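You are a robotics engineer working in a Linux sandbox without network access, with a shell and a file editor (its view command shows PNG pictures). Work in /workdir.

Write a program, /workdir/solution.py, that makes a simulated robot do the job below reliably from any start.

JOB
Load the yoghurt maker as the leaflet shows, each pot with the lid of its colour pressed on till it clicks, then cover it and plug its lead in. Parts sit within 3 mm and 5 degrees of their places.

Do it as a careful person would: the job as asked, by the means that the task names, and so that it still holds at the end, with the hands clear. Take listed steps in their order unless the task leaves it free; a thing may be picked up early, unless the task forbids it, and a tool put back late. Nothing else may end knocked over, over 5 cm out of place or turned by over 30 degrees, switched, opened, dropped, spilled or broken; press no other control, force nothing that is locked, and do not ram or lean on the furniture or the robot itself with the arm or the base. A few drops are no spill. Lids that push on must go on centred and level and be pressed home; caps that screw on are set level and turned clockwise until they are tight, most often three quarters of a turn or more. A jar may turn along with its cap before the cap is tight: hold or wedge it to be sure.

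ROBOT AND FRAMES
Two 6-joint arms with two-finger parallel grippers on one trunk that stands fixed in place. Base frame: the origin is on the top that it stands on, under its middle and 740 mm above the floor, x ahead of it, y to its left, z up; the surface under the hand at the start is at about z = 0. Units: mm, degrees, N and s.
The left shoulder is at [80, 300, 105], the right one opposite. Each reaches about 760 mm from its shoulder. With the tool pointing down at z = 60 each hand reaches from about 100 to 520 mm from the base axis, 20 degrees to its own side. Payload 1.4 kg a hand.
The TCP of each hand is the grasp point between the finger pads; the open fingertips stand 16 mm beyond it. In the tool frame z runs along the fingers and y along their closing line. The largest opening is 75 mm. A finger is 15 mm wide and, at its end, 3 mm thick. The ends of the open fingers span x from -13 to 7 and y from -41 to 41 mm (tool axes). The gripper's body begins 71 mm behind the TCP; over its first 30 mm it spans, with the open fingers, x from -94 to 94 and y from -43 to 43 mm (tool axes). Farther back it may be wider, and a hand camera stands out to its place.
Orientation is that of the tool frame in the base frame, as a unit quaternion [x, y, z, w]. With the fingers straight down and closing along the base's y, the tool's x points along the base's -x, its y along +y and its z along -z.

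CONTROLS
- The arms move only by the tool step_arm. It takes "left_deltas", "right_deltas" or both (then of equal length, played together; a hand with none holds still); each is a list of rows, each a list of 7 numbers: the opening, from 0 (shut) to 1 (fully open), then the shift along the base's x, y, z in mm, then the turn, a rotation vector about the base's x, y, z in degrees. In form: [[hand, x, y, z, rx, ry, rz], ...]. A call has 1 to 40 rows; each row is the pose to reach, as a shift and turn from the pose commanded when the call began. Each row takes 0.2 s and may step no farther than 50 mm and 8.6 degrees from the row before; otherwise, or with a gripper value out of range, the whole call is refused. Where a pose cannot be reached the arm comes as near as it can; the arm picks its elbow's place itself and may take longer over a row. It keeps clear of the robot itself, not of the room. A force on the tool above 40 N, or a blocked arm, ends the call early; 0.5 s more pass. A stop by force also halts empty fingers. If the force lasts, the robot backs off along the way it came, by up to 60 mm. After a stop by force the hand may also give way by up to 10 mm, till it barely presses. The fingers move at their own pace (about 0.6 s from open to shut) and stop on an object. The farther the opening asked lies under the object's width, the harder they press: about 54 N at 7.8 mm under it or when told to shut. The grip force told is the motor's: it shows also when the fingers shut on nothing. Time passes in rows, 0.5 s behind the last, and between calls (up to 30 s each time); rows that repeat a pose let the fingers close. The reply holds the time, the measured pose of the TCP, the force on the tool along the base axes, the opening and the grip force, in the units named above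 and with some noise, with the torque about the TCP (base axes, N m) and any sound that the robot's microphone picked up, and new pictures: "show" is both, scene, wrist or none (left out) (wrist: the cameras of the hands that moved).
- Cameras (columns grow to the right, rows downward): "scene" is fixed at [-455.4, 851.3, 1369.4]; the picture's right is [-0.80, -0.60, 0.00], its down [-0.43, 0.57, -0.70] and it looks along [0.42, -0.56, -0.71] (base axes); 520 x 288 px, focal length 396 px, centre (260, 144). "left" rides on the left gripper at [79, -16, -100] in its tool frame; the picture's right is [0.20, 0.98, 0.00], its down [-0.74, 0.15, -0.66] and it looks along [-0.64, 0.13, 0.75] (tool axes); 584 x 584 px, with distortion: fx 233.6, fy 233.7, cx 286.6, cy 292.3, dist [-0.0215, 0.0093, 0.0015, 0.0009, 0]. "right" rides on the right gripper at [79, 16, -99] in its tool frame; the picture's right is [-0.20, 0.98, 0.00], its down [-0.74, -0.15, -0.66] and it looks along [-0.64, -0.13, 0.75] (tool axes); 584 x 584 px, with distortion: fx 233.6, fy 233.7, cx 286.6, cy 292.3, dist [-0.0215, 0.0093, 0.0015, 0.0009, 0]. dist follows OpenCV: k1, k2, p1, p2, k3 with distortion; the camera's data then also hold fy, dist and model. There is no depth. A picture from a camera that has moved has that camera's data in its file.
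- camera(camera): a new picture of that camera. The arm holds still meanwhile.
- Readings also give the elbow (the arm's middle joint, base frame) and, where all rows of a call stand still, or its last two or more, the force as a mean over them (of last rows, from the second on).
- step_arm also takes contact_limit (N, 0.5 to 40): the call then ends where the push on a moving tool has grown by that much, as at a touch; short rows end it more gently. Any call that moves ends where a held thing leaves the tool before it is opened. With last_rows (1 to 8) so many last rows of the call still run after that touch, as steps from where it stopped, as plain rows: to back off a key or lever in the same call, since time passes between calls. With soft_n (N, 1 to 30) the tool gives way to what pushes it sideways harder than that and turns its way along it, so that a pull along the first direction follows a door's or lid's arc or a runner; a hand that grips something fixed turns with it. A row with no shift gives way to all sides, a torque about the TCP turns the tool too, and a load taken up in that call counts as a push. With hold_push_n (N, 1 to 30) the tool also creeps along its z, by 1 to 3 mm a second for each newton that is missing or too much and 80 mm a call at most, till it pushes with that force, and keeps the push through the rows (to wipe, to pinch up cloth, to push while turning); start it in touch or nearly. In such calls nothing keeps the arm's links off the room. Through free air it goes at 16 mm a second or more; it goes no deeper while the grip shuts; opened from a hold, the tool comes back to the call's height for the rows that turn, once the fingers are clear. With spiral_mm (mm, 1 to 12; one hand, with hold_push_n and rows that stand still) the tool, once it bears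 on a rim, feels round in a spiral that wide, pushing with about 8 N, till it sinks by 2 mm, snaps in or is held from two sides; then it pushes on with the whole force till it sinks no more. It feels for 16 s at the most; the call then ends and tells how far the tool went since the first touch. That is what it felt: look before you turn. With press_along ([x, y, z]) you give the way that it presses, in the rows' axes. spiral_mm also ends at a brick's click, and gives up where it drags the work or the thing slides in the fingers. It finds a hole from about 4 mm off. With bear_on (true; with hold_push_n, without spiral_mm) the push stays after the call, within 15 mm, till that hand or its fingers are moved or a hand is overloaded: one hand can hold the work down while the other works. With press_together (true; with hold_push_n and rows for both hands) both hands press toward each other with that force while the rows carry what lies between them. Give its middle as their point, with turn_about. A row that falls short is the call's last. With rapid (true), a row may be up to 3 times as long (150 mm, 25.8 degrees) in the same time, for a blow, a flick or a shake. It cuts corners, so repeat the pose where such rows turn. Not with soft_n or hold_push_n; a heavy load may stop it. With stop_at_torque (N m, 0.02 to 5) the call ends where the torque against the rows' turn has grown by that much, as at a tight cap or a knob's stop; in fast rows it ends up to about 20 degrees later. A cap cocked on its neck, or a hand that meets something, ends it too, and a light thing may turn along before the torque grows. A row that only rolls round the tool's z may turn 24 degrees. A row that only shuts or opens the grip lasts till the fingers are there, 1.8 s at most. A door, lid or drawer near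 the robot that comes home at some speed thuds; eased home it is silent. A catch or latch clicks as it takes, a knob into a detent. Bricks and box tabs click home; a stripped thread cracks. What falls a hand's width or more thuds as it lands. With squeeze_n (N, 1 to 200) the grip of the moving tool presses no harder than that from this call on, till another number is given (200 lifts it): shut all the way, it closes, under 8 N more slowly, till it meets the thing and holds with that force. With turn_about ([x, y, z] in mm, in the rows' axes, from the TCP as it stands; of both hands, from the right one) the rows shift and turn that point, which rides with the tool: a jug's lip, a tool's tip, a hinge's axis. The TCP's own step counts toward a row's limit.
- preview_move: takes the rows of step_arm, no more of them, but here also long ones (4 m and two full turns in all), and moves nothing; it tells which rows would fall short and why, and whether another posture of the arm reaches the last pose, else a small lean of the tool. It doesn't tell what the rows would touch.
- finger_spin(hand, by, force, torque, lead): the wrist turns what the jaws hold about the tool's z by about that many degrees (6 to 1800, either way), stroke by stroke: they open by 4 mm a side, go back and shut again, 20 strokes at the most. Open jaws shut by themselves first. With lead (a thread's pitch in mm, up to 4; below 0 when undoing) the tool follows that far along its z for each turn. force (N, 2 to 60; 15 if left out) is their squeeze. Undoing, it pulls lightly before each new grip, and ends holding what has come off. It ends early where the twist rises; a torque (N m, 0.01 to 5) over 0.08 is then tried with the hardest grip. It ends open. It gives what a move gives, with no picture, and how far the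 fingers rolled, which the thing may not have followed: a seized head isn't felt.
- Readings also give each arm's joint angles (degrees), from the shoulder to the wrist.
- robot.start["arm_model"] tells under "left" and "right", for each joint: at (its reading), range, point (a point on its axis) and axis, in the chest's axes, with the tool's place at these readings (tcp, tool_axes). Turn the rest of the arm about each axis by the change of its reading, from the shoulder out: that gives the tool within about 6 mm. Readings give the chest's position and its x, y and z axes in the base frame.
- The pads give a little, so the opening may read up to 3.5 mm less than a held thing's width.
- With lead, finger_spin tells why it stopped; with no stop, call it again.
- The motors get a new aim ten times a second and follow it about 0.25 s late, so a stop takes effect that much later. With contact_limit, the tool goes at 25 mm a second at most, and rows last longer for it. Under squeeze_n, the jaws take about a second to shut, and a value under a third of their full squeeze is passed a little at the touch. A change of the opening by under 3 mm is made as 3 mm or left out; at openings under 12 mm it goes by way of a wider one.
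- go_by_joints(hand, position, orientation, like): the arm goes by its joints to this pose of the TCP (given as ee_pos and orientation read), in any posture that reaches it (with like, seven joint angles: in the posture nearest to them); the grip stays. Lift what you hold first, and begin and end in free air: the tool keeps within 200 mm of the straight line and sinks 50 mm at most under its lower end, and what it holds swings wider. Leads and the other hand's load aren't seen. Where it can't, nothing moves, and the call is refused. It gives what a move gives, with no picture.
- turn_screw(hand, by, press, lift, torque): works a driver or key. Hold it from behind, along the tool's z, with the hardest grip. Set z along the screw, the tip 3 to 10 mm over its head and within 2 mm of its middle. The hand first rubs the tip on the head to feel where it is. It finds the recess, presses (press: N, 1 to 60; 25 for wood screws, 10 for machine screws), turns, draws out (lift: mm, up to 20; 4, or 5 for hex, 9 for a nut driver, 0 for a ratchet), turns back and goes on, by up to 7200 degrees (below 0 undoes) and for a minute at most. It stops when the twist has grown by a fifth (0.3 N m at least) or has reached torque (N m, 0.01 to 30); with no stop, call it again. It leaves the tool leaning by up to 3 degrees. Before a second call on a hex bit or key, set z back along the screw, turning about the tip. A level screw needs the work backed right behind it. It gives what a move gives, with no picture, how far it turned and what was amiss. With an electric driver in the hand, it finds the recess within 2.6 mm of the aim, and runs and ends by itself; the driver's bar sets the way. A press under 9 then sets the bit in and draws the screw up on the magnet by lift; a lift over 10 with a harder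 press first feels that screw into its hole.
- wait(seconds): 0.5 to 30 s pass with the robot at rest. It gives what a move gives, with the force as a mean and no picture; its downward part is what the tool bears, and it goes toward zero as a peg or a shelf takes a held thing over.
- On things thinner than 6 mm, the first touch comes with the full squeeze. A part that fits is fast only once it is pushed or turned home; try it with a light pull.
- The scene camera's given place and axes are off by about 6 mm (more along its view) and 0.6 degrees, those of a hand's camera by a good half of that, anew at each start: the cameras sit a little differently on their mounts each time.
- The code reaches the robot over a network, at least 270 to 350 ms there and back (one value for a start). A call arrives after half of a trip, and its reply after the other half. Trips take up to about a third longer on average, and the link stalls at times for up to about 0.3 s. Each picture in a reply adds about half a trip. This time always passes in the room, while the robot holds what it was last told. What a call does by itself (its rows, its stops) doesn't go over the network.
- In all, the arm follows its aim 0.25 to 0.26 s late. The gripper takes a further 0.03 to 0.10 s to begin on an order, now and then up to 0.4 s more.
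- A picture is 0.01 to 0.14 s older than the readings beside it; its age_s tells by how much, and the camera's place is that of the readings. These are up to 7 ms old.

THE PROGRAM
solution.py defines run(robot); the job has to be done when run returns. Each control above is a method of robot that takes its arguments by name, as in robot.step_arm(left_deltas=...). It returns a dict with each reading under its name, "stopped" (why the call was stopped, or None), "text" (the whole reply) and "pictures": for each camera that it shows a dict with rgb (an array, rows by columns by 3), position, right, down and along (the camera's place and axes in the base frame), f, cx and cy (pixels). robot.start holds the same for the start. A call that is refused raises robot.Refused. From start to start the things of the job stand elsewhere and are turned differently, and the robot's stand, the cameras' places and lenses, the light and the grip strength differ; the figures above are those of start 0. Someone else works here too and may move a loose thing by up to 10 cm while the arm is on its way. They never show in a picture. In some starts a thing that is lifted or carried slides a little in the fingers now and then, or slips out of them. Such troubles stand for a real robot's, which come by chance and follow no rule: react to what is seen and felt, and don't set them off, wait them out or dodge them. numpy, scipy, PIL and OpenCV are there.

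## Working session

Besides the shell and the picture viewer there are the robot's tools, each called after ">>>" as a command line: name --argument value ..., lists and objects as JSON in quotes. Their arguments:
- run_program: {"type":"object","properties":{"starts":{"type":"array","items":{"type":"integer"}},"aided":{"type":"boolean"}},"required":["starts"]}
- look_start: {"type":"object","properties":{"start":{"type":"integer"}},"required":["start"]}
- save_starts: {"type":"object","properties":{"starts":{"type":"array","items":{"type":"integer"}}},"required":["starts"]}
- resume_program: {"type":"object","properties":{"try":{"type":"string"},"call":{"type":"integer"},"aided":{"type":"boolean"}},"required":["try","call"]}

Start 0 reads:
time_s: 0.0
left_ee_pos: [398.6, 297.0, 134.2]
left_orientation: [-0.003, 1.0, -0.004, 0.003]
left_ft_force: [0.4, 0.0, 0.4]
left_wrist_torque: [-0.01, 0.02, 0.01]
left_grip_width: 75.0
left_grasp_force: 0.0
left_joint angles: [0.3, 24.9, 0.0, 72.0, 82.8, 89.6, 0.6]
left_elbow: [191.0, 299.1, 344.9]
right_ee_pos: [157.4, -537.2, 131.1]
right_orientation: [0.004, 1.0, 0.001, -0.005]
right_ft_force: [0.4, -0.6, 0.3]
right_wrist_torque: [0.01, 0.0, -0.02]
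right_grip_width: 75.0
right_grasp_force: 0.0
right_joint angles: [-59.0, 1.3, 0.0, 102.0, 77.1, 90.4, -58.5]
right_elbow: [73.0, -321.9, 369.0]
chest position: [-0.2, 0.0, 105.1]
chest axes: [[1.0, 0.0, 0.0], [0.0, 1.0, 0.0], [0.0, 0.0, 1.0]]
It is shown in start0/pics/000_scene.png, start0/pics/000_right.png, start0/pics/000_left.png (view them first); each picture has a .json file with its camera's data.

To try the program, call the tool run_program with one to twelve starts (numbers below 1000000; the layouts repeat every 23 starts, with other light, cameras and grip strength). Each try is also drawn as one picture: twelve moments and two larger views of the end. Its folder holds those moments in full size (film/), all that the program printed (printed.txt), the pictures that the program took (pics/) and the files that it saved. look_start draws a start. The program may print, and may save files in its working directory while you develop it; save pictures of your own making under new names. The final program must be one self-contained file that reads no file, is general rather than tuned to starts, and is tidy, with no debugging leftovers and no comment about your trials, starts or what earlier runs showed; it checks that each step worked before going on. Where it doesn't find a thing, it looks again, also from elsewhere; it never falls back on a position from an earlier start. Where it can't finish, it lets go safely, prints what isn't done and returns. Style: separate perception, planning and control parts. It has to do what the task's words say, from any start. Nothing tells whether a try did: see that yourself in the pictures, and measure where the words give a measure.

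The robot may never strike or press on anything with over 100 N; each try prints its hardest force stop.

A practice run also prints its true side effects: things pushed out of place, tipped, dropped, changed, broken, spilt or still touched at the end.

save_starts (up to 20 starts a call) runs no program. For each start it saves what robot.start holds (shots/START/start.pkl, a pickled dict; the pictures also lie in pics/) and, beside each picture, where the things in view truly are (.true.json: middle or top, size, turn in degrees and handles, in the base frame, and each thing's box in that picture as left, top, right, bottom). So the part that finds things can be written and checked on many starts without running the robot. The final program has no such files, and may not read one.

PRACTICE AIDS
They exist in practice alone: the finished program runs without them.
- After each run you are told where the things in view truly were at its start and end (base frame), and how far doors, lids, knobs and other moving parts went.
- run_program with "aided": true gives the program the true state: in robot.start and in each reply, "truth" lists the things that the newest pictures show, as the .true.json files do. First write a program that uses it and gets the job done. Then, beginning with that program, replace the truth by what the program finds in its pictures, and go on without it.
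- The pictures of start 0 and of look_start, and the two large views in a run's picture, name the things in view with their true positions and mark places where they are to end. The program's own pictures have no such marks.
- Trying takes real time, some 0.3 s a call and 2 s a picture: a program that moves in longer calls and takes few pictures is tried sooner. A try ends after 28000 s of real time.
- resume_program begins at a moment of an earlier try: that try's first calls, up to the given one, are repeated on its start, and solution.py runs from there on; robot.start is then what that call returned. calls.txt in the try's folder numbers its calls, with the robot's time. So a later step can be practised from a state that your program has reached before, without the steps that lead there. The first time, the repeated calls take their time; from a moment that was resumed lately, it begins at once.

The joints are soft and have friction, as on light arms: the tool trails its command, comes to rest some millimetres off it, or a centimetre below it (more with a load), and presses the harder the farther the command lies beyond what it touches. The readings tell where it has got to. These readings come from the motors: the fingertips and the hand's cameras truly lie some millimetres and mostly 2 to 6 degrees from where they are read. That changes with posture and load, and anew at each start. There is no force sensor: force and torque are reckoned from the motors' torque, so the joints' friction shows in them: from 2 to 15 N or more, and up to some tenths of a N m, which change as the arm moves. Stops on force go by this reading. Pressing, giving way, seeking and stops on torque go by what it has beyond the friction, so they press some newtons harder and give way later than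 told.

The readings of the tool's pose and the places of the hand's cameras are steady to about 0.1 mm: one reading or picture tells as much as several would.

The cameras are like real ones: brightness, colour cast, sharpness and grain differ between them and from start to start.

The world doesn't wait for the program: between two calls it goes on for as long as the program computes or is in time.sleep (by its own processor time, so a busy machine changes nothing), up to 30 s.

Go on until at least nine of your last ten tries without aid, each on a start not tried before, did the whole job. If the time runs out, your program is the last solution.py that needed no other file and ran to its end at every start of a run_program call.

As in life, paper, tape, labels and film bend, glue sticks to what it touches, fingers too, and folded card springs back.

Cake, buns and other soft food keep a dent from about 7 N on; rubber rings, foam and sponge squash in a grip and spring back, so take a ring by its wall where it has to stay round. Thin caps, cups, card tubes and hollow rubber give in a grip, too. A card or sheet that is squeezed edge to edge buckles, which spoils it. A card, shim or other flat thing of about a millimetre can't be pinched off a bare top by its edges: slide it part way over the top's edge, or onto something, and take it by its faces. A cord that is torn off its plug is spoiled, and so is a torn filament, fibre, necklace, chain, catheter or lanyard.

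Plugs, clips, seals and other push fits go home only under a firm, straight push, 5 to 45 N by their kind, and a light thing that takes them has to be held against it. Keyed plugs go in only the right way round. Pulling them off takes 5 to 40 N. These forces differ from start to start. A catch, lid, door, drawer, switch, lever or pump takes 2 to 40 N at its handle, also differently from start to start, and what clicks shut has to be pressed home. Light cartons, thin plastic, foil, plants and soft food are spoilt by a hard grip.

```bash
cd /workdir; ls -laR . | head -50; cat start0/pics/*.json; nproc; free -g; python3 -V
```

```text
.:
total 16
drwxr-xr-x  4 agent agent 4096 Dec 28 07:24 .
drwxr-xr-x 22 root  root  4096 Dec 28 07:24 ..
drwxr-xr-x  2 agent agent 4096 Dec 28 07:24 pics
drwxr-xr-x  3 agent agent 4096 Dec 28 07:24 start0

./pics:
total 8
drwxr-xr-x 2 agent agent 4096 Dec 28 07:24 .
drwxr-xr-x 4 agent agent 4096 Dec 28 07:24 ..

./start0:
total 12
drwxr-xr-x 3 agent agent 4096 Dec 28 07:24 .
drwxr-xr-x 4 agent agent 4096 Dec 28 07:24 ..
drwxr-xr-x 2 agent agent 4096 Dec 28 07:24 pics

./start0/pics:
total 1140
drwxr-xr-x 2 agent agent   4096 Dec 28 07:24 .
drwxr-xr-x 3 agent agent   4096 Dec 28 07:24 ..
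-rw-r--r-- 1 agent agent    273 Jan  1  1970 000_left.json
-rw-r--r-- 1 agent agent 363918 Jan  1  1970 000_left.png
-rw-r--r-- 1 agent agent    274 Jan  1  1970 000_right.json
-rw-r--r-- 1 agent agent 516941 Jan  1  1970 000_right.png
-rw-r--r-- 1 agent agent    197 Jan  1  1970 000_scene.json
-rw-r--r-- 1 agent agent 260361 Jan  1  1970 000_scene.png
{"position": [320.0, 280.8, 232.7], "right": [-0.2092, 0.9779, -0.0075], "down": [0.7338, 0.162, 0.6598], "along": [0.6464, 0.1325, -0.7515], "f": 233.6, "cx": 286.6, "cy": 292.3, "fy": 233.7, "dist": [-0.0215, 0.0093, 0.0015, 0.0009, 0], "model": "radial", "age_s": 0.027}{"position": [79.3, -520.7, 231.4], "right": [0.2115, 0.9773, 0.0005], "down": [0.7431, -0.1611, 0.6495], "along": [0.6349, -0.1371, -0.7604], "f": 233.6, "cx": 286.6, "cy": 292.3, "fy": 233.7, "dist": [-0.0215, 0.0093, 0.0015, 0.0009, 0], "model": "radial", "age_s": 0.041}{"position": [-455.4, 851.3, 1369.4], "right": [-0.7989, -0.6014, 0.0], "down": [-0.4267, 0.5669, -0.7047], "along": [0.4238, -0.563, -0.7095], "f": 395.6, "cx": 260.0, "cy": 144.0, "age_s": 0.035}2
               total        used        free      shared  buff/cache   available
Mem:               3           0           3           0           0           3
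Swap:              0           0           0
Python 3.13.15
```

View /workdir/start0/pics/000_scene.png

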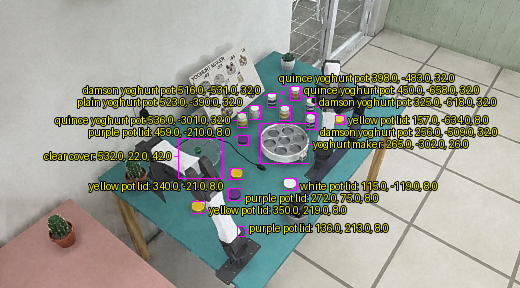

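View /workdir/start0/pics/000_left.png

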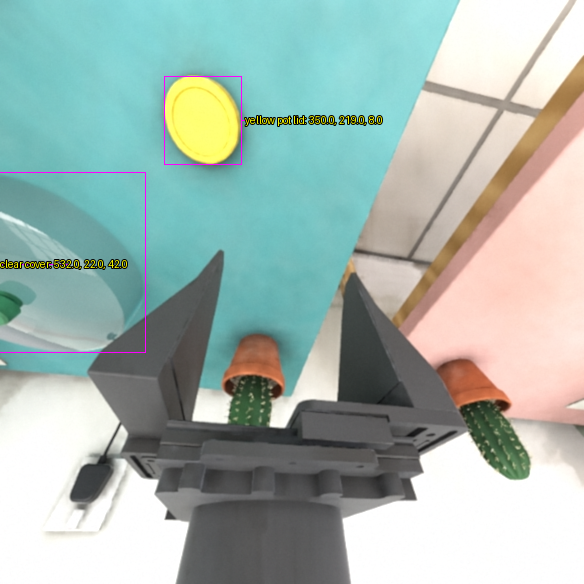

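View /workdir/start0/pics/000_right.png

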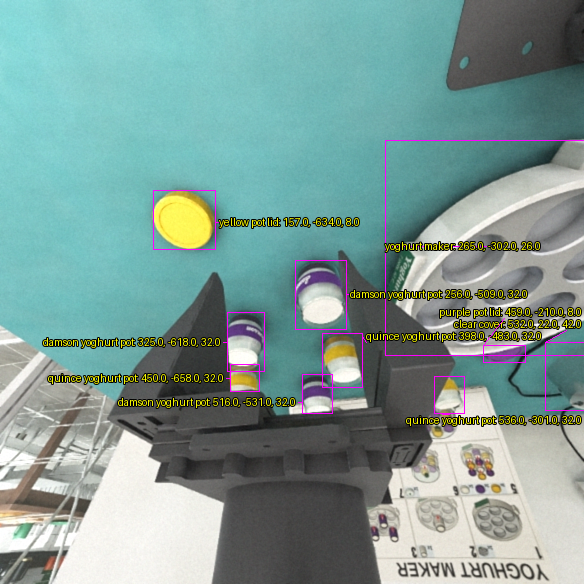

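>>> save_starts --starts '[0,1,2,3,4,5,6,7,8,9,10,11,12,13,14,15,16,17,18,19]'

```text
shots/0: start.pkl, pics/000_scene.true.json, pics/000_right.true.json, pics/000_left.true.json
shots/1: start.pkl, pics/000_scene.true.json, pics/000_right.true.json, pics/000_left.true.json
shots/2: start.pkl, pics/000_scene.true.json, pics/000_right.true.json, pics/000_left.true.json
shots/3: start.pkl, pics/000_scene.true.json, pics/000_right.true.json, pics/000_left.true.json
shots/4: start.pkl, pics/000_scene.true.json, pics/000_right.true.json, pics/000_left.true.json
shots/5: start.pkl, pics/000_scene.true.json, pics/000_right.true.json, pics/000_left.true.json
shots/6: start.pkl, pics/000_scene.true.json, pics/000_right.true.json, pics/000_left.true.json
shots/7: start.pkl, pics/000_scene.true.json, pics/000_right.true.json, pics/000_left.true.json
shots/8: start.pkl, pics/000_scene.true.json, pics/000_right.true.json, pics/000_left.true.json
shots/9: start.pkl, pics/000_scene.true.json, pics/000_right.true.json, pics/000_left.true.json
shots/10: start.pkl, pics/000_scene.true.json, pics/000_right.true.json, pics/000_left.true.json
shots/11: start.pkl, pics/000_scene.true.json, pics/000_right.true.json, pics/000_left.true.json
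shots/12: start.pkl, pics/000_scene.true.json, pics/000_right.true.json, pics/000_left.true.json
shots/13: start.pkl, pics/000_scene.true.json, pics/000_right.true.json, pics/000_left.true.json
shots/14: start.pkl, pics/000_scene.true.json, pics/000_right.true.json, pics/000_left.true.json
shots/15: start.pkl, pics/000_scene.true.json, pics/000_right.true.json, pics/000_left.true.json
shots/16: start.pkl, pics/000_scene.true.json, pics/000_right.true.json, pics/000_left.true.json
shots/17: start.pkl, pics/000_scene.true.json, pics/000_right.true.json, pics/000_left.true.json
shots/18: start.pkl, pics/000_scene.true.json, pics/000_right.true.json, pics/000_left.true.json
shots/19: start.pkl, pics/000_scene.true.json, pics/000_right.true.json, pics/000_left.true.json
```

>>> look_start --start 1

```text
time_s: 0.0
left_ee_pos: [399.4, 296.8, 130.2]
left_orientation: [-0.003, 1.0, -0.003, 0.003]
left_ft_force: [-1.2, -0.7, 0.1]
left_wrist_torque: [0.02, -0.02, 0.01]
left_grip_width: 75.1
left_grasp_force: 0.1
left_joint angles: [0.3, 24.9, 0.0, 72.9, 81.9, 89.6, 0.7]
left_elbow: [191.1, 299.0, 345.3]
right_ee_pos: [157.2, -536.8, 130.9]
right_orientation: [0.005, 1.0, 0.002, -0.005]
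right_ft_force: [1.6, -0.9, -0.8]
right_wrist_torque: [-0.01, 0.0, 0.01]
right_grip_width: 75.1
right_grasp_force: 0.0
right_joint angles: [-59.0, 1.3, 0.0, 102.1, 77.1, 90.4, -58.4]
right_elbow: [73.0, -322.0, 369.2]
chest position: [-0.1, -0.1, 105.0]
chest axes: [[1.0, 0.0, 0.0], [0.0, 1.0, 0.0], [0.0, 0.0, 1.0]]
pictures: runs/002_start1/pics/000_scene.png, runs/002_start1/pics/000_right.png, runs/002_start1/pics/000_left.png
```

```bash
cd /workdir; ls shots/0 shots/0/pics; cat shots/0/pics/000_scene.true.json; echo; python3 -c "
import pickle,pprint
d=pickle.load(open('shots/0/start.pkl','rb'))
for k,v in d.items():
    if k=='pictures':
        for c,p in v.items(): print(c,{a:(b if a!='rgb' else b.shape) for a,b in p.items()})
    else: pprint.pprint((k,v),width=200)
"; pip list 2>/dev/null; which gcc g++ cc clang
```

```text
shots/0:
pics
start.pkl

shots/0/pics:
000_left.json
000_left.png
000_left.true.json
000_right.json
000_right.png
000_right.true.json
000_scene.json
000_scene.png
000_scene.true.json
{"time_s": 0.0, "things": [{"name": "yoghurt maker", "centre": [265.0, -302.0, 26.0], "size": [247.0, 237.0, 52.0], "yaw": -8.0, "tilt": 0, "foot_top_z": [0.0, 52.0], "box": [260, 123, 309, 163]}, {"name": "plain yoghurt pot", "centre": [523.0, -390.0, 32.0], "size": [54.0, 54.0, 64.0], "yaw": -179.0, "tilt": 0, "foot_top_z": [0.0, 64.0], "box": [249, 105, 260, 119]}, {"name": "damson yoghurt pot", "centre": [516.0, -531.0, 32.0], "size": [54.0, 54.0, 64.0], "yaw": 77.0, "tilt": 0, "foot_top_z": [0.0, 64.0], "box": [267, 93, 277, 107]}, {"name": "quince yoghurt pot", "centre": [536.0, -301.0, 32.0], "size": [54.0, 54.0, 64.0], "yaw": -174.0, "tilt": 0, "foot_top_z": [0.0, 64.0], "box": [237, 112, 247, 127]}, {"name": "damson yoghurt pot", "centre": [256.0, -509.0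, 32.0], "size": [54.0, 54.0, 64.0], "yaw": -35.0, "tilt": 0, "foot_top_z": [0.0, 64.0], "box": [305, 113, 316, 129]}, {"name": "quince yoghurt pot", "centre": [398.0, -483.0, 32.0], "size": [54.0, 54.0, 64.0], "yaw": -178.0, "tilt": 0, "foot_top_z": [0.0, 64.0], "box": [279, 105, 290, 120]}, {"name": "damson yoghurt pot", "centre": [325.0, -618.0, 32.0], "size": [54.0, 54.0, 64.0], "yaw": -151.0, "tilt": 0, "foot_top_z": [0.0, 64.0], "box": [305, 97, 315, 112]}, {"name": "quince yoghurt pot", "centre": [450.0, -658.0, 32.0], "size": [54.0, 54.0, 64.0], "yaw": 9.0, "tilt": 0, "foot_top_z": [0.0, 64.0], "box": [290, 86, 300, 100]}, {"name": "clear cover", "centre": [532.0, 22.0, 42.0], "size": [214.0, 214.0, 84.0], "yaw": -87.0, "tilt": 0, "foot_top_z": [0.0, 84.0], "box": [178, 138, 222, 178]}, {"name": "white pot lid", "centre": [115.0, -119.0, 8.0], "size": [56.0, 56.0, 16.0], "yaw": 88.0, "tilt": 0, "foot_top_z": [0.0, 16.0], "box": [283, 178, 296, 190]}, {"name": "purple pot lid", "centre": [136.0, 213.0, 8.0], "size": [56.0, 56.0, 16.0], "yaw": 157.0, "tilt": 0, "foot_top_z": [0.0, 16.0], "box": [237, 226, 245, 236]}, {"name": "yellow pot lid", "centre": [340.0, -21.0, 8.0], "size": [56.0, 56.0, 16.0], "yaw": 10.0, "tilt": 0, "foot_top_z": [0.0, 16.0], "box": [230, 168, 243, 179]}, {"name": "purple pot lid", "centre": [272.0, 75.0, 8.0], "size": [56.0, 56.0, 16.0], "yaw": 78.0, "tilt": 0, "foot_top_z": [0.0, 16.0], "box": [228, 188, 241, 200]}, {"name": "yellow pot lid", "centre": [157.0, -634.0, 8.0], "size": [56.0, 56.0, 16.0], "yaw": 173.0, "tilt": 0, "foot_top_z": [0.0, 16.0], "box": [335, 115, 344, 124]}, {"name": "purple pot lid", "centre": [459.0, -210.0, 8.0], "size": [56.0, 56.0, 16.0], "yaw": -87.0, "tilt": 0, "foot_top_z": [0.0, 16.0], "box": [237, 135, 248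, 145]}, {"name": "yellow pot lid", "centre": [350.0, 219.0, 8.0], "size": [56.0, 56.0, 16.0], "yaw": -57.0, "tilt": 0, "foot_top_z": [0.0, 16.0], "box": [191, 201, 205, 213]}]}
('stopped', None)
('text',
 'time_s: 0.0\n'
 'left_ee_pos: [398.6, 297.0, 134.2]\n'
 'left_orientation: [-0.003, 1.0, -0.004, 0.003]\n'
 'left_ft_force: [0.4, 0.0, 0.4]\n'
 'left_wrist_torque: [-0.01, 0.02, 0.01]\n'
 'left_grip_width: 75.0\n'
 'left_grasp_force: 0.0\n'
 'left_joint angles: [0.3, 24.9, 0.0, 72.0, 82.8, 89.6, 0.6]\n'
 'left_elbow: [191.0, 299.1, 344.9]\n'
 'right_ee_pos: [157.4, -537.2, 131.1]\n'
 'right_orientation: [0.004, 1.0, 0.001, -0.005]\n'
 'right_ft_force: [0.4, -0.6, 0.3]\n'
 'right_wrist_torque: [0.01, 0.0, -0.02]\n'
 'right_grip_width: 75.0\n'
 'right_grasp_force: 0.0\n'
 'right_joint angles: [-59.0, 1.3, 0.0, 102.0, 77.1, 90.4, -58.5]\n'
 'right_elbow: [73.0, -321.9, 369.0]\n'
 'chest position: [-0.2, 0.0, 105.1]\n'
 'chest axes: [[1.0, 0.0, 0.0], [0.0, 1.0, 0.0], [0.0, 0.0, 1.0]]')
('time_s', 0.0)
('left_ee_pos', [398.6, 297.0, 134.2])
('left_orientation', [-0.003, 1.0, -0.004, 0.003])
('left_ft_force', [0.4, 0.0, 0.4])
('left_wrist_torque', [-0.01, 0.02, 0.01])
('left_grip_width', 75.0)
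('left_grasp_force', 0.0)
('left_joint angles', [0.3, 24.9, 0.0, 72.0, 82.8, 89.6, 0.6])
('left_elbow', [191.0, 299.1, 344.9])
('right_ee_pos', [157.4, -537.2, 131.1])
('right_orientation', [0.004, 1.0, 0.001, -0.005])
('right_ft_force', [0.4, -0.6, 0.3])
('right_wrist_torque', [0.01, 0.0, -0.02])
('right_grip_width', 75.0)
('right_grasp_force', 0.0)
('right_joint angles', [-59.0, 1.3, 0.0, 102.0, 77.1, 90.4, -58.5])
('right_elbow', [73.0, -321.9, 369.0])
('chest position', [-0.2, 0.0, 105.1])
('chest axes', [[1.0, 0.0, 0.0], [0.0, 1.0, 0.0], [0.0, 0.0, 1.0]])
scene {'position': array([-455.4,  851.3, 1369.4]), 'right': array([-0.7989, -0.6014,  0.    ]), 'down': array([-0.4267,  0.5669, -0.7047]), 'along': array([ 0.4238, -0.563 , -0.7095]), 'f': 395.6, 'cx': 260.0, 'cy': 144.0, 'age_s': 0.035, 'rgb': (288, 520, 3)}
right {'position': array([  79.3, -520.7,  231.4]), 'right': array([2.115e-01, 9.773e-01, 5.000e-04]), 'down': array([ 0.7431, -0.1611,  0.6495]), 'along': array([ 0.6349, -0.1371, -0.7604]), 'f': 233.6, 'cx': 286.6, 'cy': 292.3, 'fy': 233.7, 'dist': array([-0.0215,  0.0093,  0.0015,  0.0009,  0.    ]), 'model': 'radial', 'age_s': 0.041, 'rgb': (584, 584, 3)}
left {'position': array([320. , 280.8, 232.7]), 'right': array([-0.2092,  0.9779, -0.0075]), 'down': array([0.7338, 0.162 , 0.6598]), 'along': array([ 0.6464,  0.1325, -0.7515]), 'f': 233.6, 'cx': 286.6, 'cy': 292.3, 'fy': 233.7, 'dist': array([-0.0215,  0.0093,  0.0015,  0.0009,  0.    ]), 'model': 'radial', 'age_s': 0.027, 'rgb': (584, 584, 3)}
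('arm_model',
 {'left': {'at': [0.27, 24.88, 0.0, 72.02, 82.81, 89.64, 0.63],
           'axis': [[0.0, 0.0, -1.0], [0.0048, 1.0, 0.0], [0.0, 0.0, 0.0], [0.0048, 1.0, 0.0], [0.0048, 1.0, 0.0], [1.0, -0.0048, 0.0051], [-0.0051, 0.0063, 1.0]],
           'point': [[60.0, 300.0, -40.9], [80.0, 299.9, 0.0], [80.0, 299.9, 0.0], [191.1, 299.3, 239.5], [441.5, 298.2, 269.7], [481.4, 298.0, 195.9], [442.1, 298.0, 160.4]],
           'range': [[-148.0, 173.0], [-88.0, 118.0], [0.0, 0.0], [2.0, 175.0], [-88.0, 88.0], [2.0, 178.0], [-118.0, 118.0]],
           'slides': [False, False, False, False, False, False, False],
           'tcp': [398.7, 296.9, 29.1],
           'tool_axes': [[-1.0, -0.0063, -0.0051], [-0.0062, 1.0, -0.0063], [0.0051, -0.0063, -1.0]]},
  'right': {'at': [-59.01, 1.27, 0.0, 102.05, 77.1, 90.4, -58.49],
            'axis': [[0.0, 0.0, 1.0], [0.8573, 0.5149, 0.0], [0.0, 0.0, 0.0], [0.8573, 0.5149, 0.0], [0.8573, 0.5149, 0.0], [-0.5149, 0.8572, 0.0073], [-0.0097, 0.0027, -1.0]],
            'point': [[60.0, -300.0, -40.9], [70.3, -317.1, 0.0], [70.3, -317.1, 0.0], [73.3, -322.1, 264.0], [203.2, -538.4, 265.9], [223.2, -571.8, 191.6], [202.6, -537.8, 156.6]],
            'range': [[-148.0, 173.0], [-88.0, 118.0], [0.0, 0.0], [2.0, 175.0], [-88.0, 88.0], [2.0, 178.0], [-118.0, 118.0]],
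            'slides': [False, False, False, False, False, False, False],
            'tcp': [157.3, -537.1, 26.1],
            'tool_axes': [[-0.9999, 0.0089, 0.0097], [0.009, 1.0, 0.0026], [-0.0097, 0.0027, -1.0]]}})which: no gcc in (/usr/local/sbin:/usr/local/bin:/usr/sbin:/usr/bin:/sbin:/bin)
which: no g++ in (/usr/local/sbin:/usr/local/bin:/usr/sbin:/usr/bin:/sbin:/bin)
which: no cc in (/usr/local/sbin:/usr/local/bin:/usr/sbin:/usr/bin:/sbin:/bin)
which: no clang in (/usr/local/sbin:/usr/local/bin:/usr/sbin:/usr/bin:/sbin:/bin)
```

>>> save_starts --starts '[20,21,22,23,24,25,26,27,28,29,30,31,32,33,34,35,36,37,38,39]'

```text
shots/20: start.pkl, pics/000_scene.true.json, pics/000_right.true.json, pics/000_left.true.json
shots/21: start.pkl, pics/000_scene.true.json, pics/000_right.true.json, pics/000_left.true.json
shots/22: start.pkl, pics/000_scene.true.json, pics/000_right.true.json, pics/000_left.true.json
shots/23: start.pkl, pics/000_scene.true.json, pics/000_right.true.json, pics/000_left.true.json
shots/24: start.pkl, pics/000_scene.true.json, pics/000_right.true.json, pics/000_left.true.json
shots/25: start.pkl, pics/000_scene.true.json, pics/000_right.true.json, pics/000_left.true.json
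shots/26: start.pkl, pics/000_scene.true.json, pics/000_right.true.json, pics/000_left.true.json
shots/27: start.pkl, pics/000_scene.true.json, pics/000_right.true.json, pics/000_left.true.json
shots/28: start.pkl, pics/000_scene.true.json, pics/000_right.true.json, pics/000_left.true.json
shots/29: start.pkl, pics/000_scene.true.json, pics/000_right.true.json, pics/000_left.true.json
shots/30: start.pkl, pics/000_scene.true.json, pics/000_right.true.json, pics/000_left.true.json
shots/31: start.pkl, pics/000_scene.true.json, pics/000_right.true.json, pics/000_left.true.json
shots/32: start.pkl, pics/000_scene.true.json, pics/000_right.true.json, pics/000_left.true.json
shots/33: start.pkl, pics/000_scene.true.json, pics/000_right.true.json, pics/000_left.true.json
shots/34: start.pkl, pics/000_scene.true.json, pics/000_right.true.json, pics/000_left.true.json
shots/35: start.pkl, pics/000_scene.true.json, pics/000_right.true.json, pics/000_left.true.json
shots/36: start.pkl, pics/000_scene.true.json, pics/000_right.true.json, pics/000_left.true.json
shots/37: start.pkl, pics/000_scene.true.json, pics/000_right.true.json, pics/000_left.true.json
shots/38: start.pkl, pics/000_scene.true.json, pics/000_right.true.json, pics/000_left.true.json
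shots/39: start.pkl, pics/000_scene.true.json, pics/000_right.true.json, pics/000_left.true.json
```

```bash
cd /workdir; mkdir -p tmp; python3 -c "
import cv2,numpy as np,scipy,PIL
print(cv2.__version__,np.__version__,scipy.__version__,PIL.__version__)
import pickle
for g in range(2):
    ims=[]
    for s in range(g*12,g*12+12):
        d=pickle.load(open(f'shots/{s}/start.pkl','rb'))
        im=d['pictures']['scene']['rgb'][:,:,::-1].copy()
        print(s,im.shape,d['pictures']['scene']['position'],d['pictures']['scene']['f'],d['pictures']['left']['rgb'].shape,d['pictures']['left']['f'],d['left_ee_pos'],d['right_ee_pos'])
        im=cv2.resize(im,(520,288))
        cv2.putText(im,str(s),(5,20),0,0.7,(0,0,255),2)
        ims.append(im)
    cv2.imwrite(f'tmp/sc{g}.png',np.vstack([np.hstack(ims[i*3:i*3+3]) for i in range(4)]))
d=pickle.load(open(f'shots/0/start.pkl','rb'))
im=d['pictures']['scene']['rgb'][:,:,::-1]
cv2.imwrite('tmp/a.png',cv2.resize(im[30:288,100:400],None,fx=5,fy=5,interpolation=cv2.INTER_CUBIC))
"
```

```text
4.12.0 2.3.5 1.16.1 12.3.0
0 (288, 520, 3) [-455.4  851.3 1369.4] 395.6 (584, 584, 3) 233.6 [398.6, 297.0, 134.2] [157.4, -537.2, 131.1]
1 (288, 520, 3) [-19.9 386.5 902.9] 291.6 (584, 584, 3) 233.6 [399.4, 296.8, 130.2] [157.2, -536.8, 130.9]
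2 (288, 520, 3) [-269.3  668.8 1022.3] 395.6 (584, 584, 3) 233.6 [399.0, 296.7, 130.5] [157.4, -536.6, 130.8]
3 (288, 520, 3) [-91.7 553.6 724.7] 319.3 (584, 584, 3) 233.6 [399.2, 297.1, 112.7] [169.9, -531.5, 130.6]
4 (288, 520, 3) [-397.  -904.1 1137.2] 395.6 (584, 584, 3) 233.6 [399.3, 296.3, 130.1] [399.5, -297.2, 130.7]
5 (288, 520, 3) [ -55.8 -284.  1135.6] 395.6 (584, 584, 3) 233.6 [399.6, 296.8, 129.4] [400.1, -296.3, 130.7]
6 (288, 520, 3) [ -279.4 -1026.8  1185.5] 368.8 (584, 584, 3) 233.6 [399.4, 296.7, 123.5] [157.2, -537.0, 131.1]
7 (288, 520, 3) [ 401.1 1148.2  750.9] 327.3 (584, 584, 3) 233.6 [399.8, 296.3, 119.7] [308.3, -296.6, 130.3]
8 (288, 520, 3) [ -147.1 -1271.3  1448.4] 395.6 (584, 584, 3) 233.6 [399.5, 296.8, 130.1] [171.3, -531.9, 130.4]
9 (288, 520, 3) [ 666.6 1042.5  747.6] 327.7 (584, 584, 3) 233.6 [186.9, 625.7, 120.6] [388.6, -218.9, 130.7]
10 (288, 520, 3) [ -345.8 -1569.6  1136.2] 395.6 (584, 584, 3) 233.6 [399.8, 296.3, 135.9] [397.1, -296.5, 131.9]
11 (288, 520, 3) [-418.5 -909.2 1114. ] 381.7 (584, 584, 3) 233.6 [399.5, 296.7, 130.8] [400.1, -297.0, 130.6]
12 (288, 520, 3) [-269.2  952.1  885.2] 327.4 (584, 584, 3) 233.6 [399.9, 296.9, 118.2] [399.4, -297.1, 130.8]
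13 (288, 520, 3) [ 678.6 1408.8  948.3] 395.6 (584, 584, 3) 233.6 [397.2, 296.7, 130.6] [308.4, -296.9, 130.3]
14 (288, 520, 3) [ 808.5 1307.5  986.2] 395.6 (584, 584, 3) 233.6 [157.0, 536.6, 128.3] [306.4, -297.3, 130.2]
15 (288, 520, 3) [-261.1  466.5  675. ] 374.5 (584, 584, 3) 233.6 [399.3, 296.8, 130.4] [157.0, -537.2, 130.8]
16 (288, 520, 3) [-383.1  428.9  596.5] 395.6 (584, 584, 3) 233.6 [399.5, 296.8, 131.7] [399.6, -297.1, 130.5]
17 (288, 520, 3) [ -742.2 -1252.5  1292. ] 395.6 (584, 584, 3) 233.6 [400.2, 296.6, 130.3] [399.5, -297.1, 131.0]
18 (288, 520, 3) [-612.8 1027.9 1077.7] 395.6 (584, 584, 3) 233.6 [398.9, 297.2, 131.4] [158.6, -536.1, 130.6]
19 (288, 520, 3) [-306.5  418.6  670.2] 358.8 (584, 584, 3) 233.6 [399.5, 297.2, 130.4] [163.6, -534.5, 130.6]
20 (288, 520, 3) [-139.6 -564.5 1002.1] 328.6 (584, 584, 3) 233.6 [399.3, 297.0, 134.9] [168.4, -533.0, 131.4]
21 (288, 520, 3) [518.8 986.4 899.1] 354.6 (584, 584, 3) 233.6 [399.4, 296.5, 130.7] [389.1, -218.8, 131.0]
22 (288, 520, 3) [ 734.4 1129.6 1122. ] 395.6 (584, 584, 3) 233.6 [399.7, 296.9, 130.2] [389.7, -219.1, 130.9]
23 (288, 520, 3) [-436.1  735.6  840.2] 395.6 (584, 584, 3) 233.6 [398.9, 297.0, 134.1] [157.3, -537.2, 131.0]
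```

View /workdir/tmp/sc0.png

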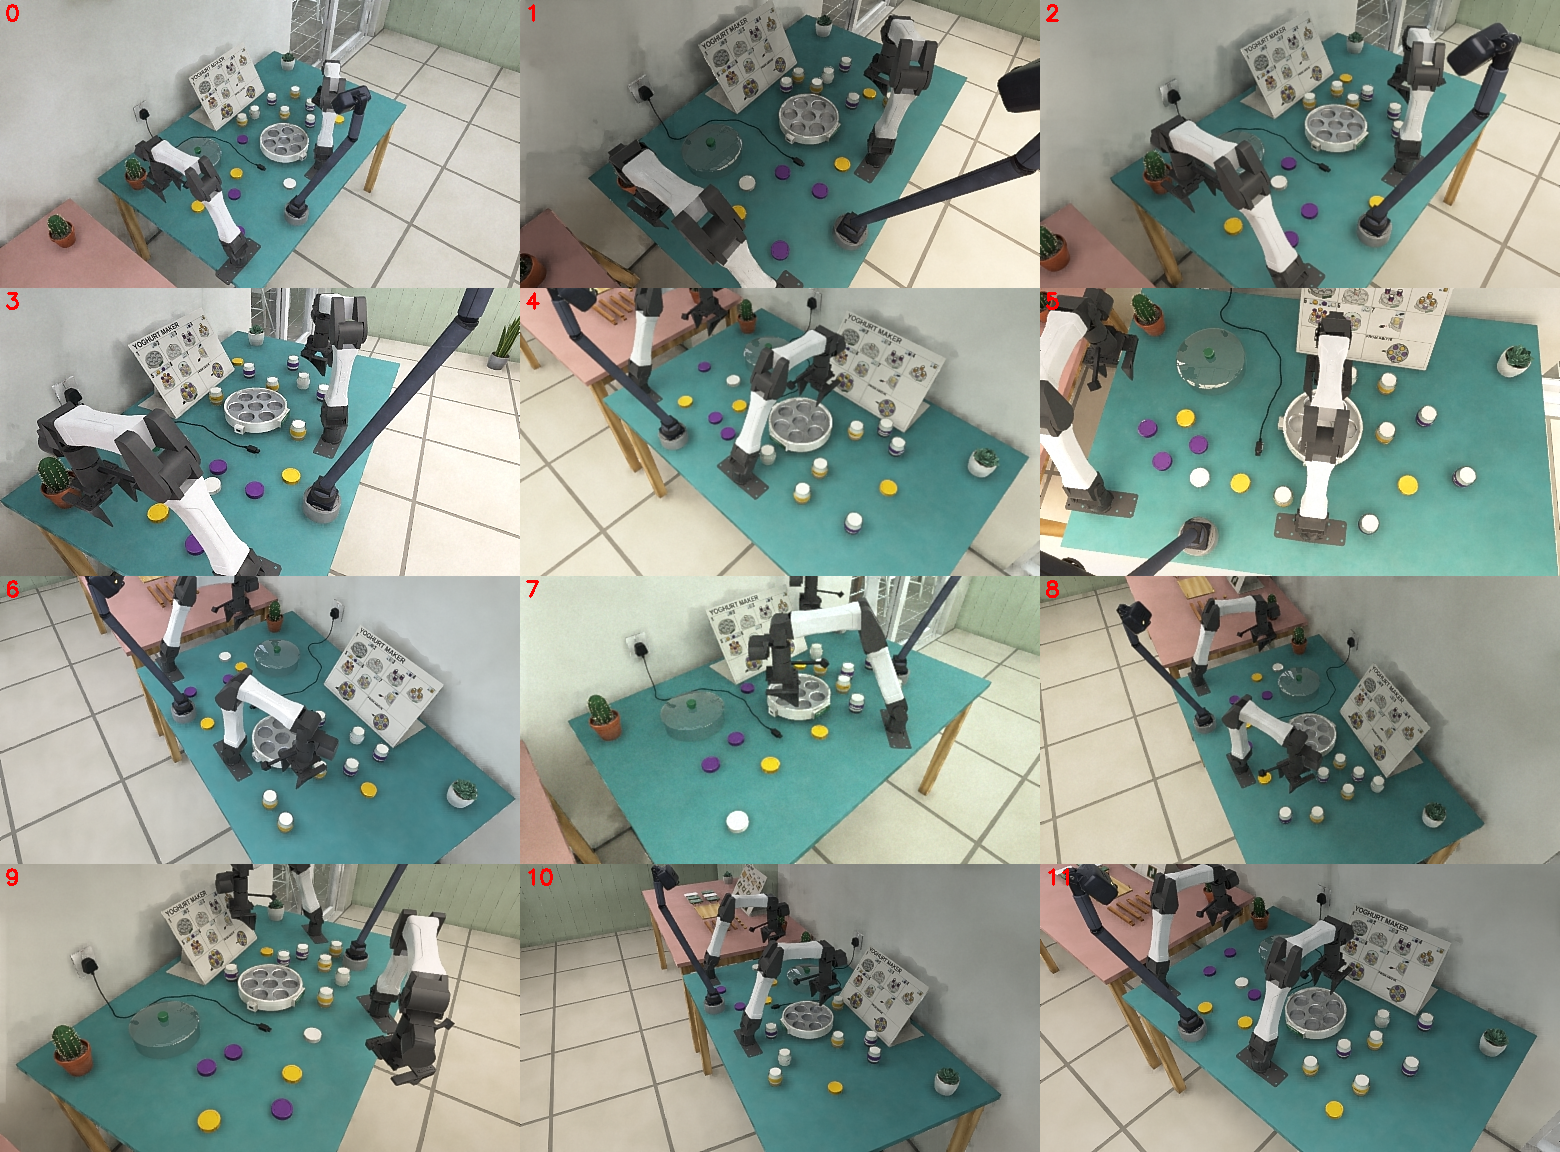

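View /workdir/tmp/a.png

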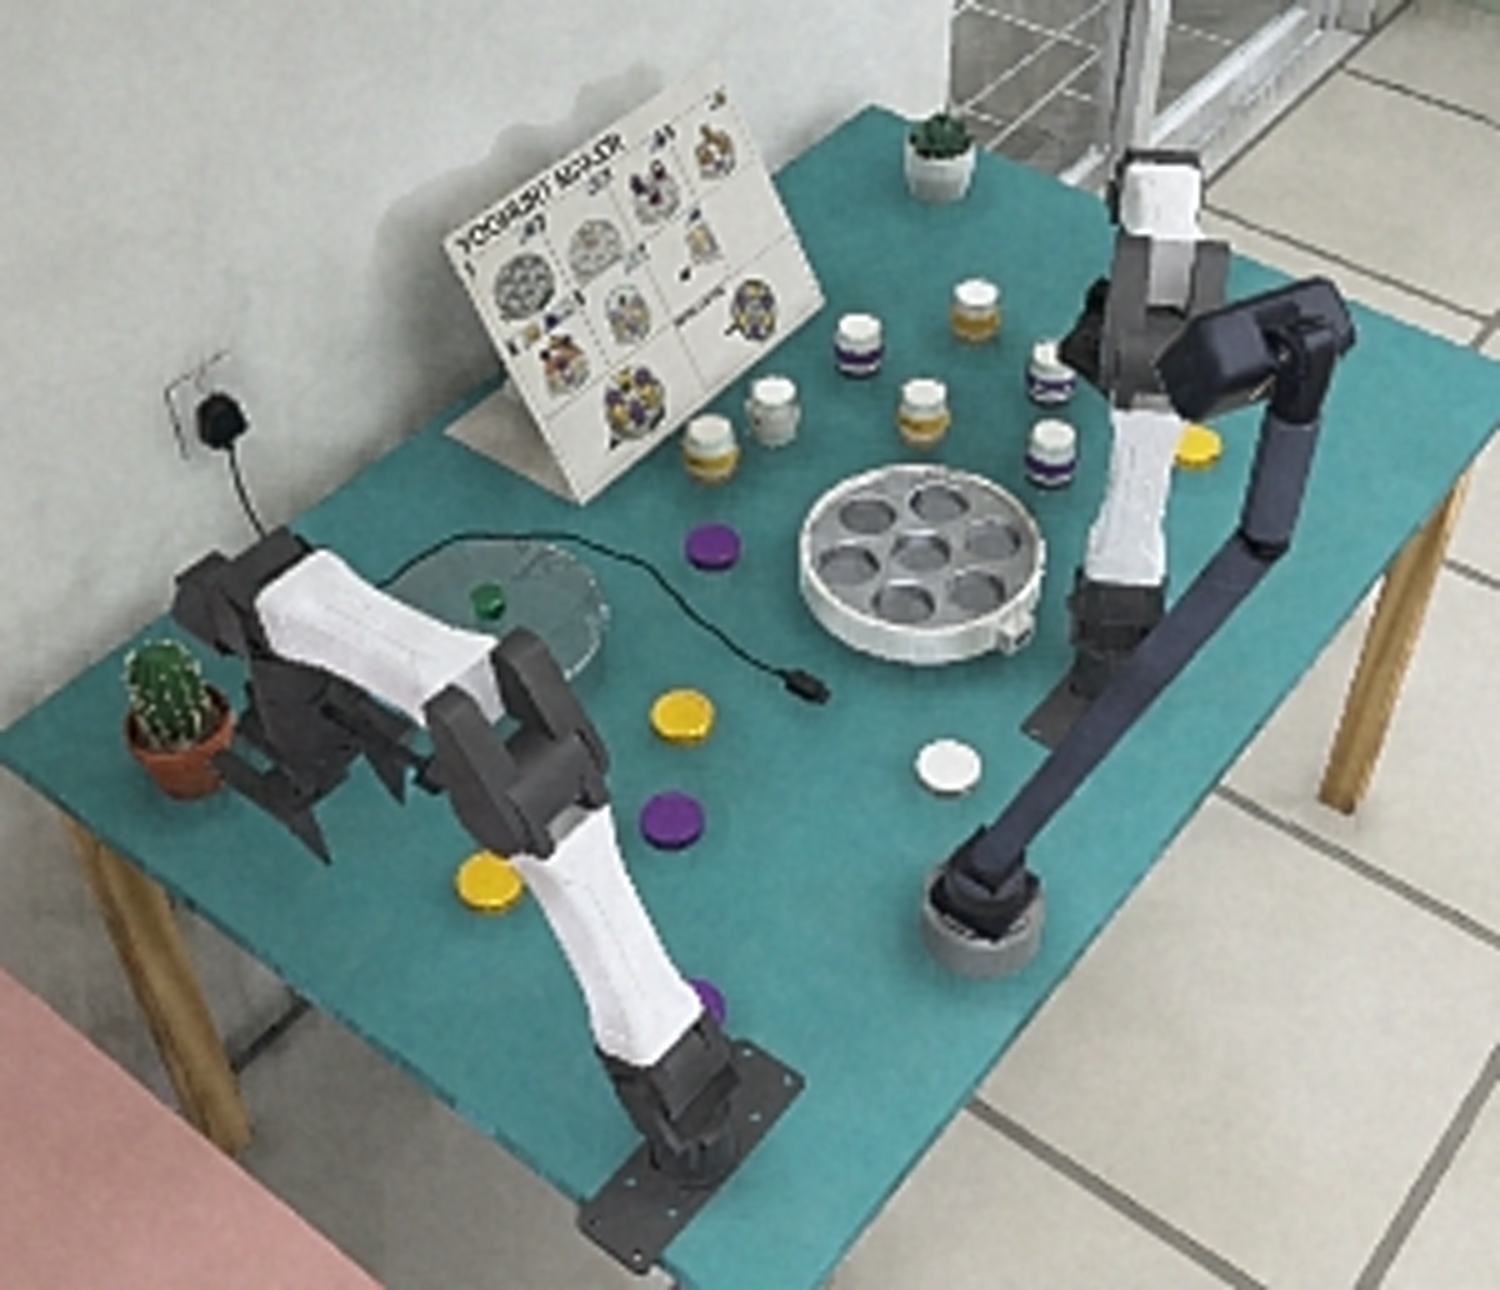

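View /workdir/tmp/sc1.png

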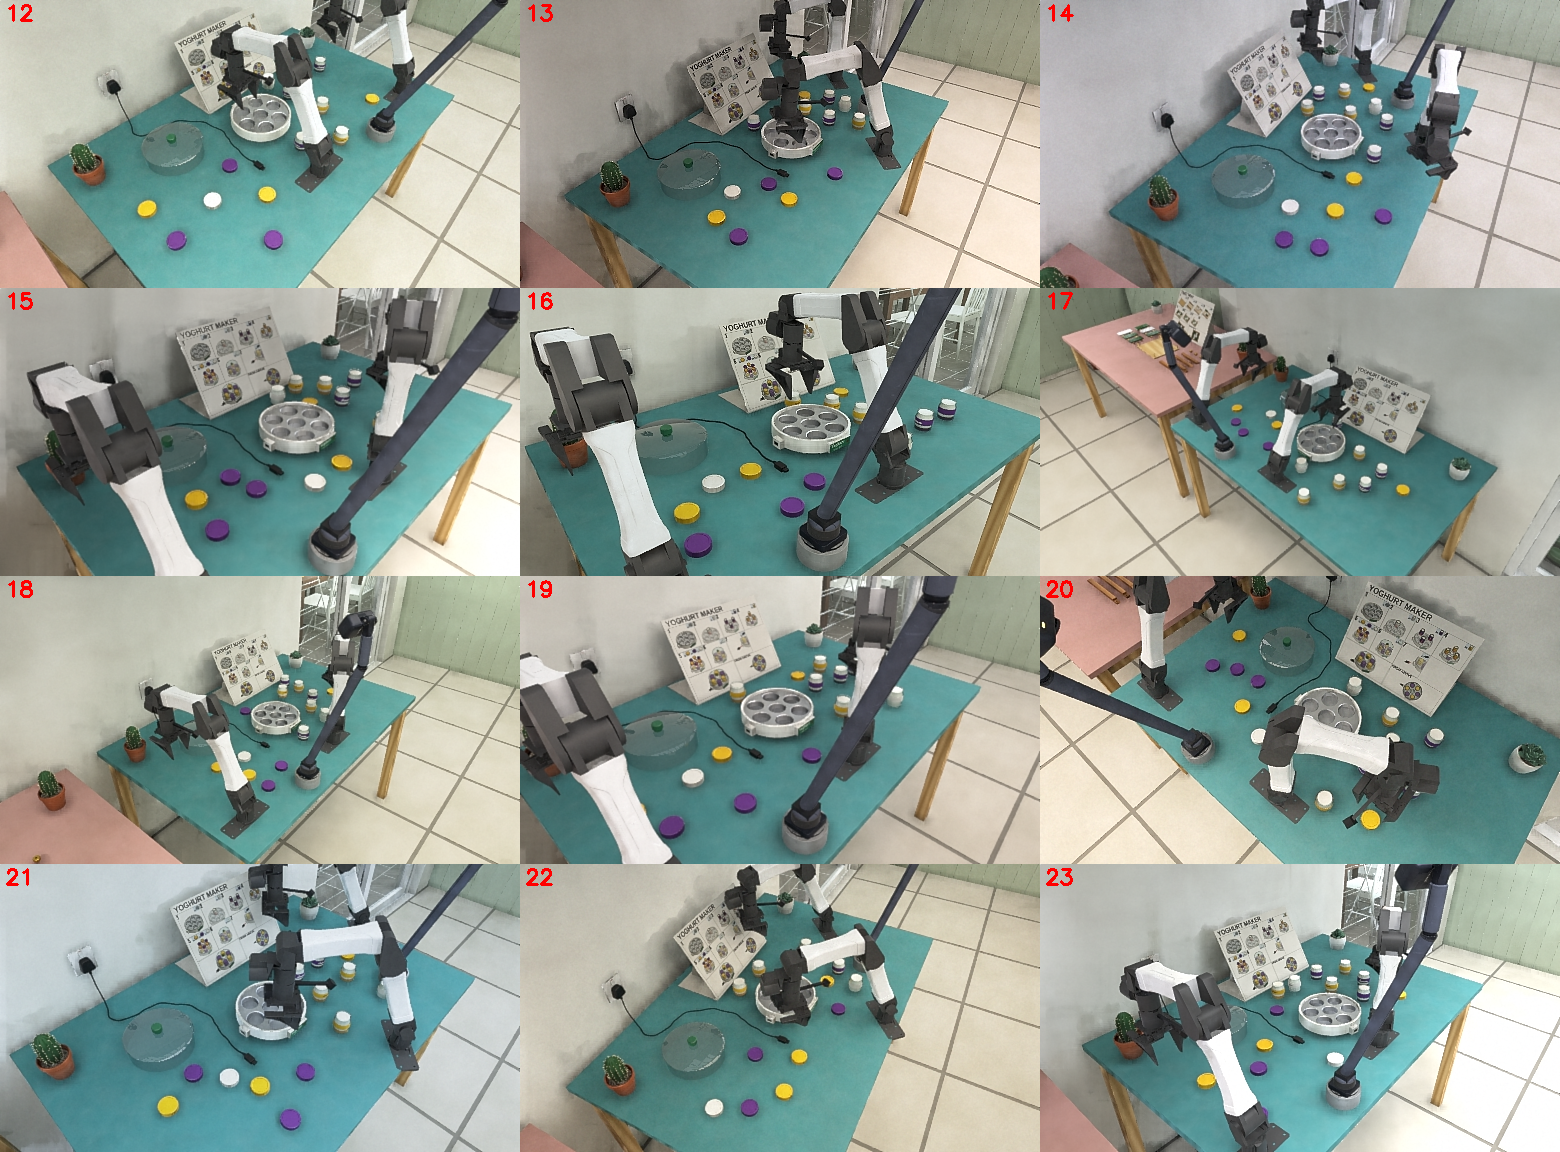

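```bash
cd /workdir; cat > tmp/lay.py <<'E'
import json,glob,numpy as np,cv2
ims=[]
for s in range(24):
    T={}
    for f in glob.glob(f'shots/{s}/pics/*.true.json'):
        for t in json.load(open(f))['things']:
            T[(t['name'],tuple(t['centre']))]=t
    im=np.full((300,520,3),255,np.uint8)
    P=lambda x,y:(int(260-y*0.33),int(270-x*0.33))
    for sy in (300,-300): cv2.circle(im,P(60,sy),12,(0,0,0),-1)
    o=[]
    for (n,c),t in T.items():
        col={'plain':(150,150,150),'white':(150,150,150),'damso':(160,0,120),'purpl':(160,0,120),'quinc':(0,200,230),'yello':(0,200,230)}.get(n[:5],(0,100,0))
        cv2.circle(im,P(c[0],c[1]),int(t['size'][1]*0.33/2),col,-1 if 'yoghurt pot' in n else 2)
        if 'pot' not in n: o.append((n,c,t['yaw'],t['size']))
    cv2.putText(im,str(s),(5,20),0,0.7,(0,0,255),2)
    cv2.rectangle(im,(0,0),(519,299),(0,0,0))
    print(s,len(T),o)
    ims.append(im)
cv2.imwrite('tmp/a.png',cv2.resize(np.vstack([np.hstack(ims[i*4:i*4+4]) for i in range(6)]),None,fx=.8,fy=.8,interpolation=cv2.INTER_AREA))
E
python3 tmp/lay.py
```

```text
0 16 [('yoghurt maker', (265.0, -302.0, 26.0), -8.0, [247.0, 237.0, 52.0]), ('clear cover', (532.0, 22.0, 42.0), -87.0, [214.0, 214.0, 84.0])]
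1 16 [('yoghurt maker', (352.0, -292.0, 26.0), -90.0, [247.0, 237.0, 52.0]), ('clear cover', (544.0, 38.0, 42.0), -92.0, [214.0, 214.0, 84.0])]
2 16 [('yoghurt maker', (352.0, -292.0, 26.0), -90.0, [247.0, 237.0, 52.0]), ('clear cover', (544.0, 50.0, 42.0), -88.0, [214.0, 214.0, 84.0])]
3 16 [('yoghurt maker', (352.0, -292.0, 26.0), -90.0, [247.0, 237.0, 52.0]), ('clear cover', (514.0, 60.0, 42.0), -89.0, [214.0, 214.0, 84.0])]
4 16 [('yoghurt maker', (352.0, -292.0, 26.0), -90.0, [247.0, 237.0, 52.0]), ('clear cover', (556.0, 63.0, 42.0), -94.0, [214.0, 214.0, 84.0])]
5 16 [('yoghurt maker', (352.0, -292.0, 26.0), -90.0, [247.0, 237.0, 52.0]), ('clear cover', (533.0, 70.0, 42.0), -94.0, [214.0, 214.0, 84.0])]
6 16 [('yoghurt maker', (251.0, -349.0, 26.0), 4.0, [247.0, 237.0, 52.0]), ('clear cover', (513.0, 72.0, 42.0), -85.0, [214.0, 214.0, 84.0]), ('cactus', (645.0, 290.0, 81.0), -56.0, [90.0, 88.0, 161.0])]
7 16 [('yoghurt maker', (396.0, 180.0, 26.0), -135.0, [247.0, 237.0, 52.0]), ('clear cover', (752.0, 298.0, 42.0), -136.0, [214.0, 214.0, 84.0]), ('lead plug', (464.0, 356.0, 8.0), 45.0, [20.0, 16.0, 55.0])]Traceback (most recent call last):
  File "/workdir/tmp/lay.py", line 14, in <module>
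    cv2.circle(im,P(c[0],c[1]),int(t['size'][1]*0.33/2),col,-1 if 'yoghurt pot' in n else 2)
                                   ~^^^^^^^^
KeyError: 'size'
```

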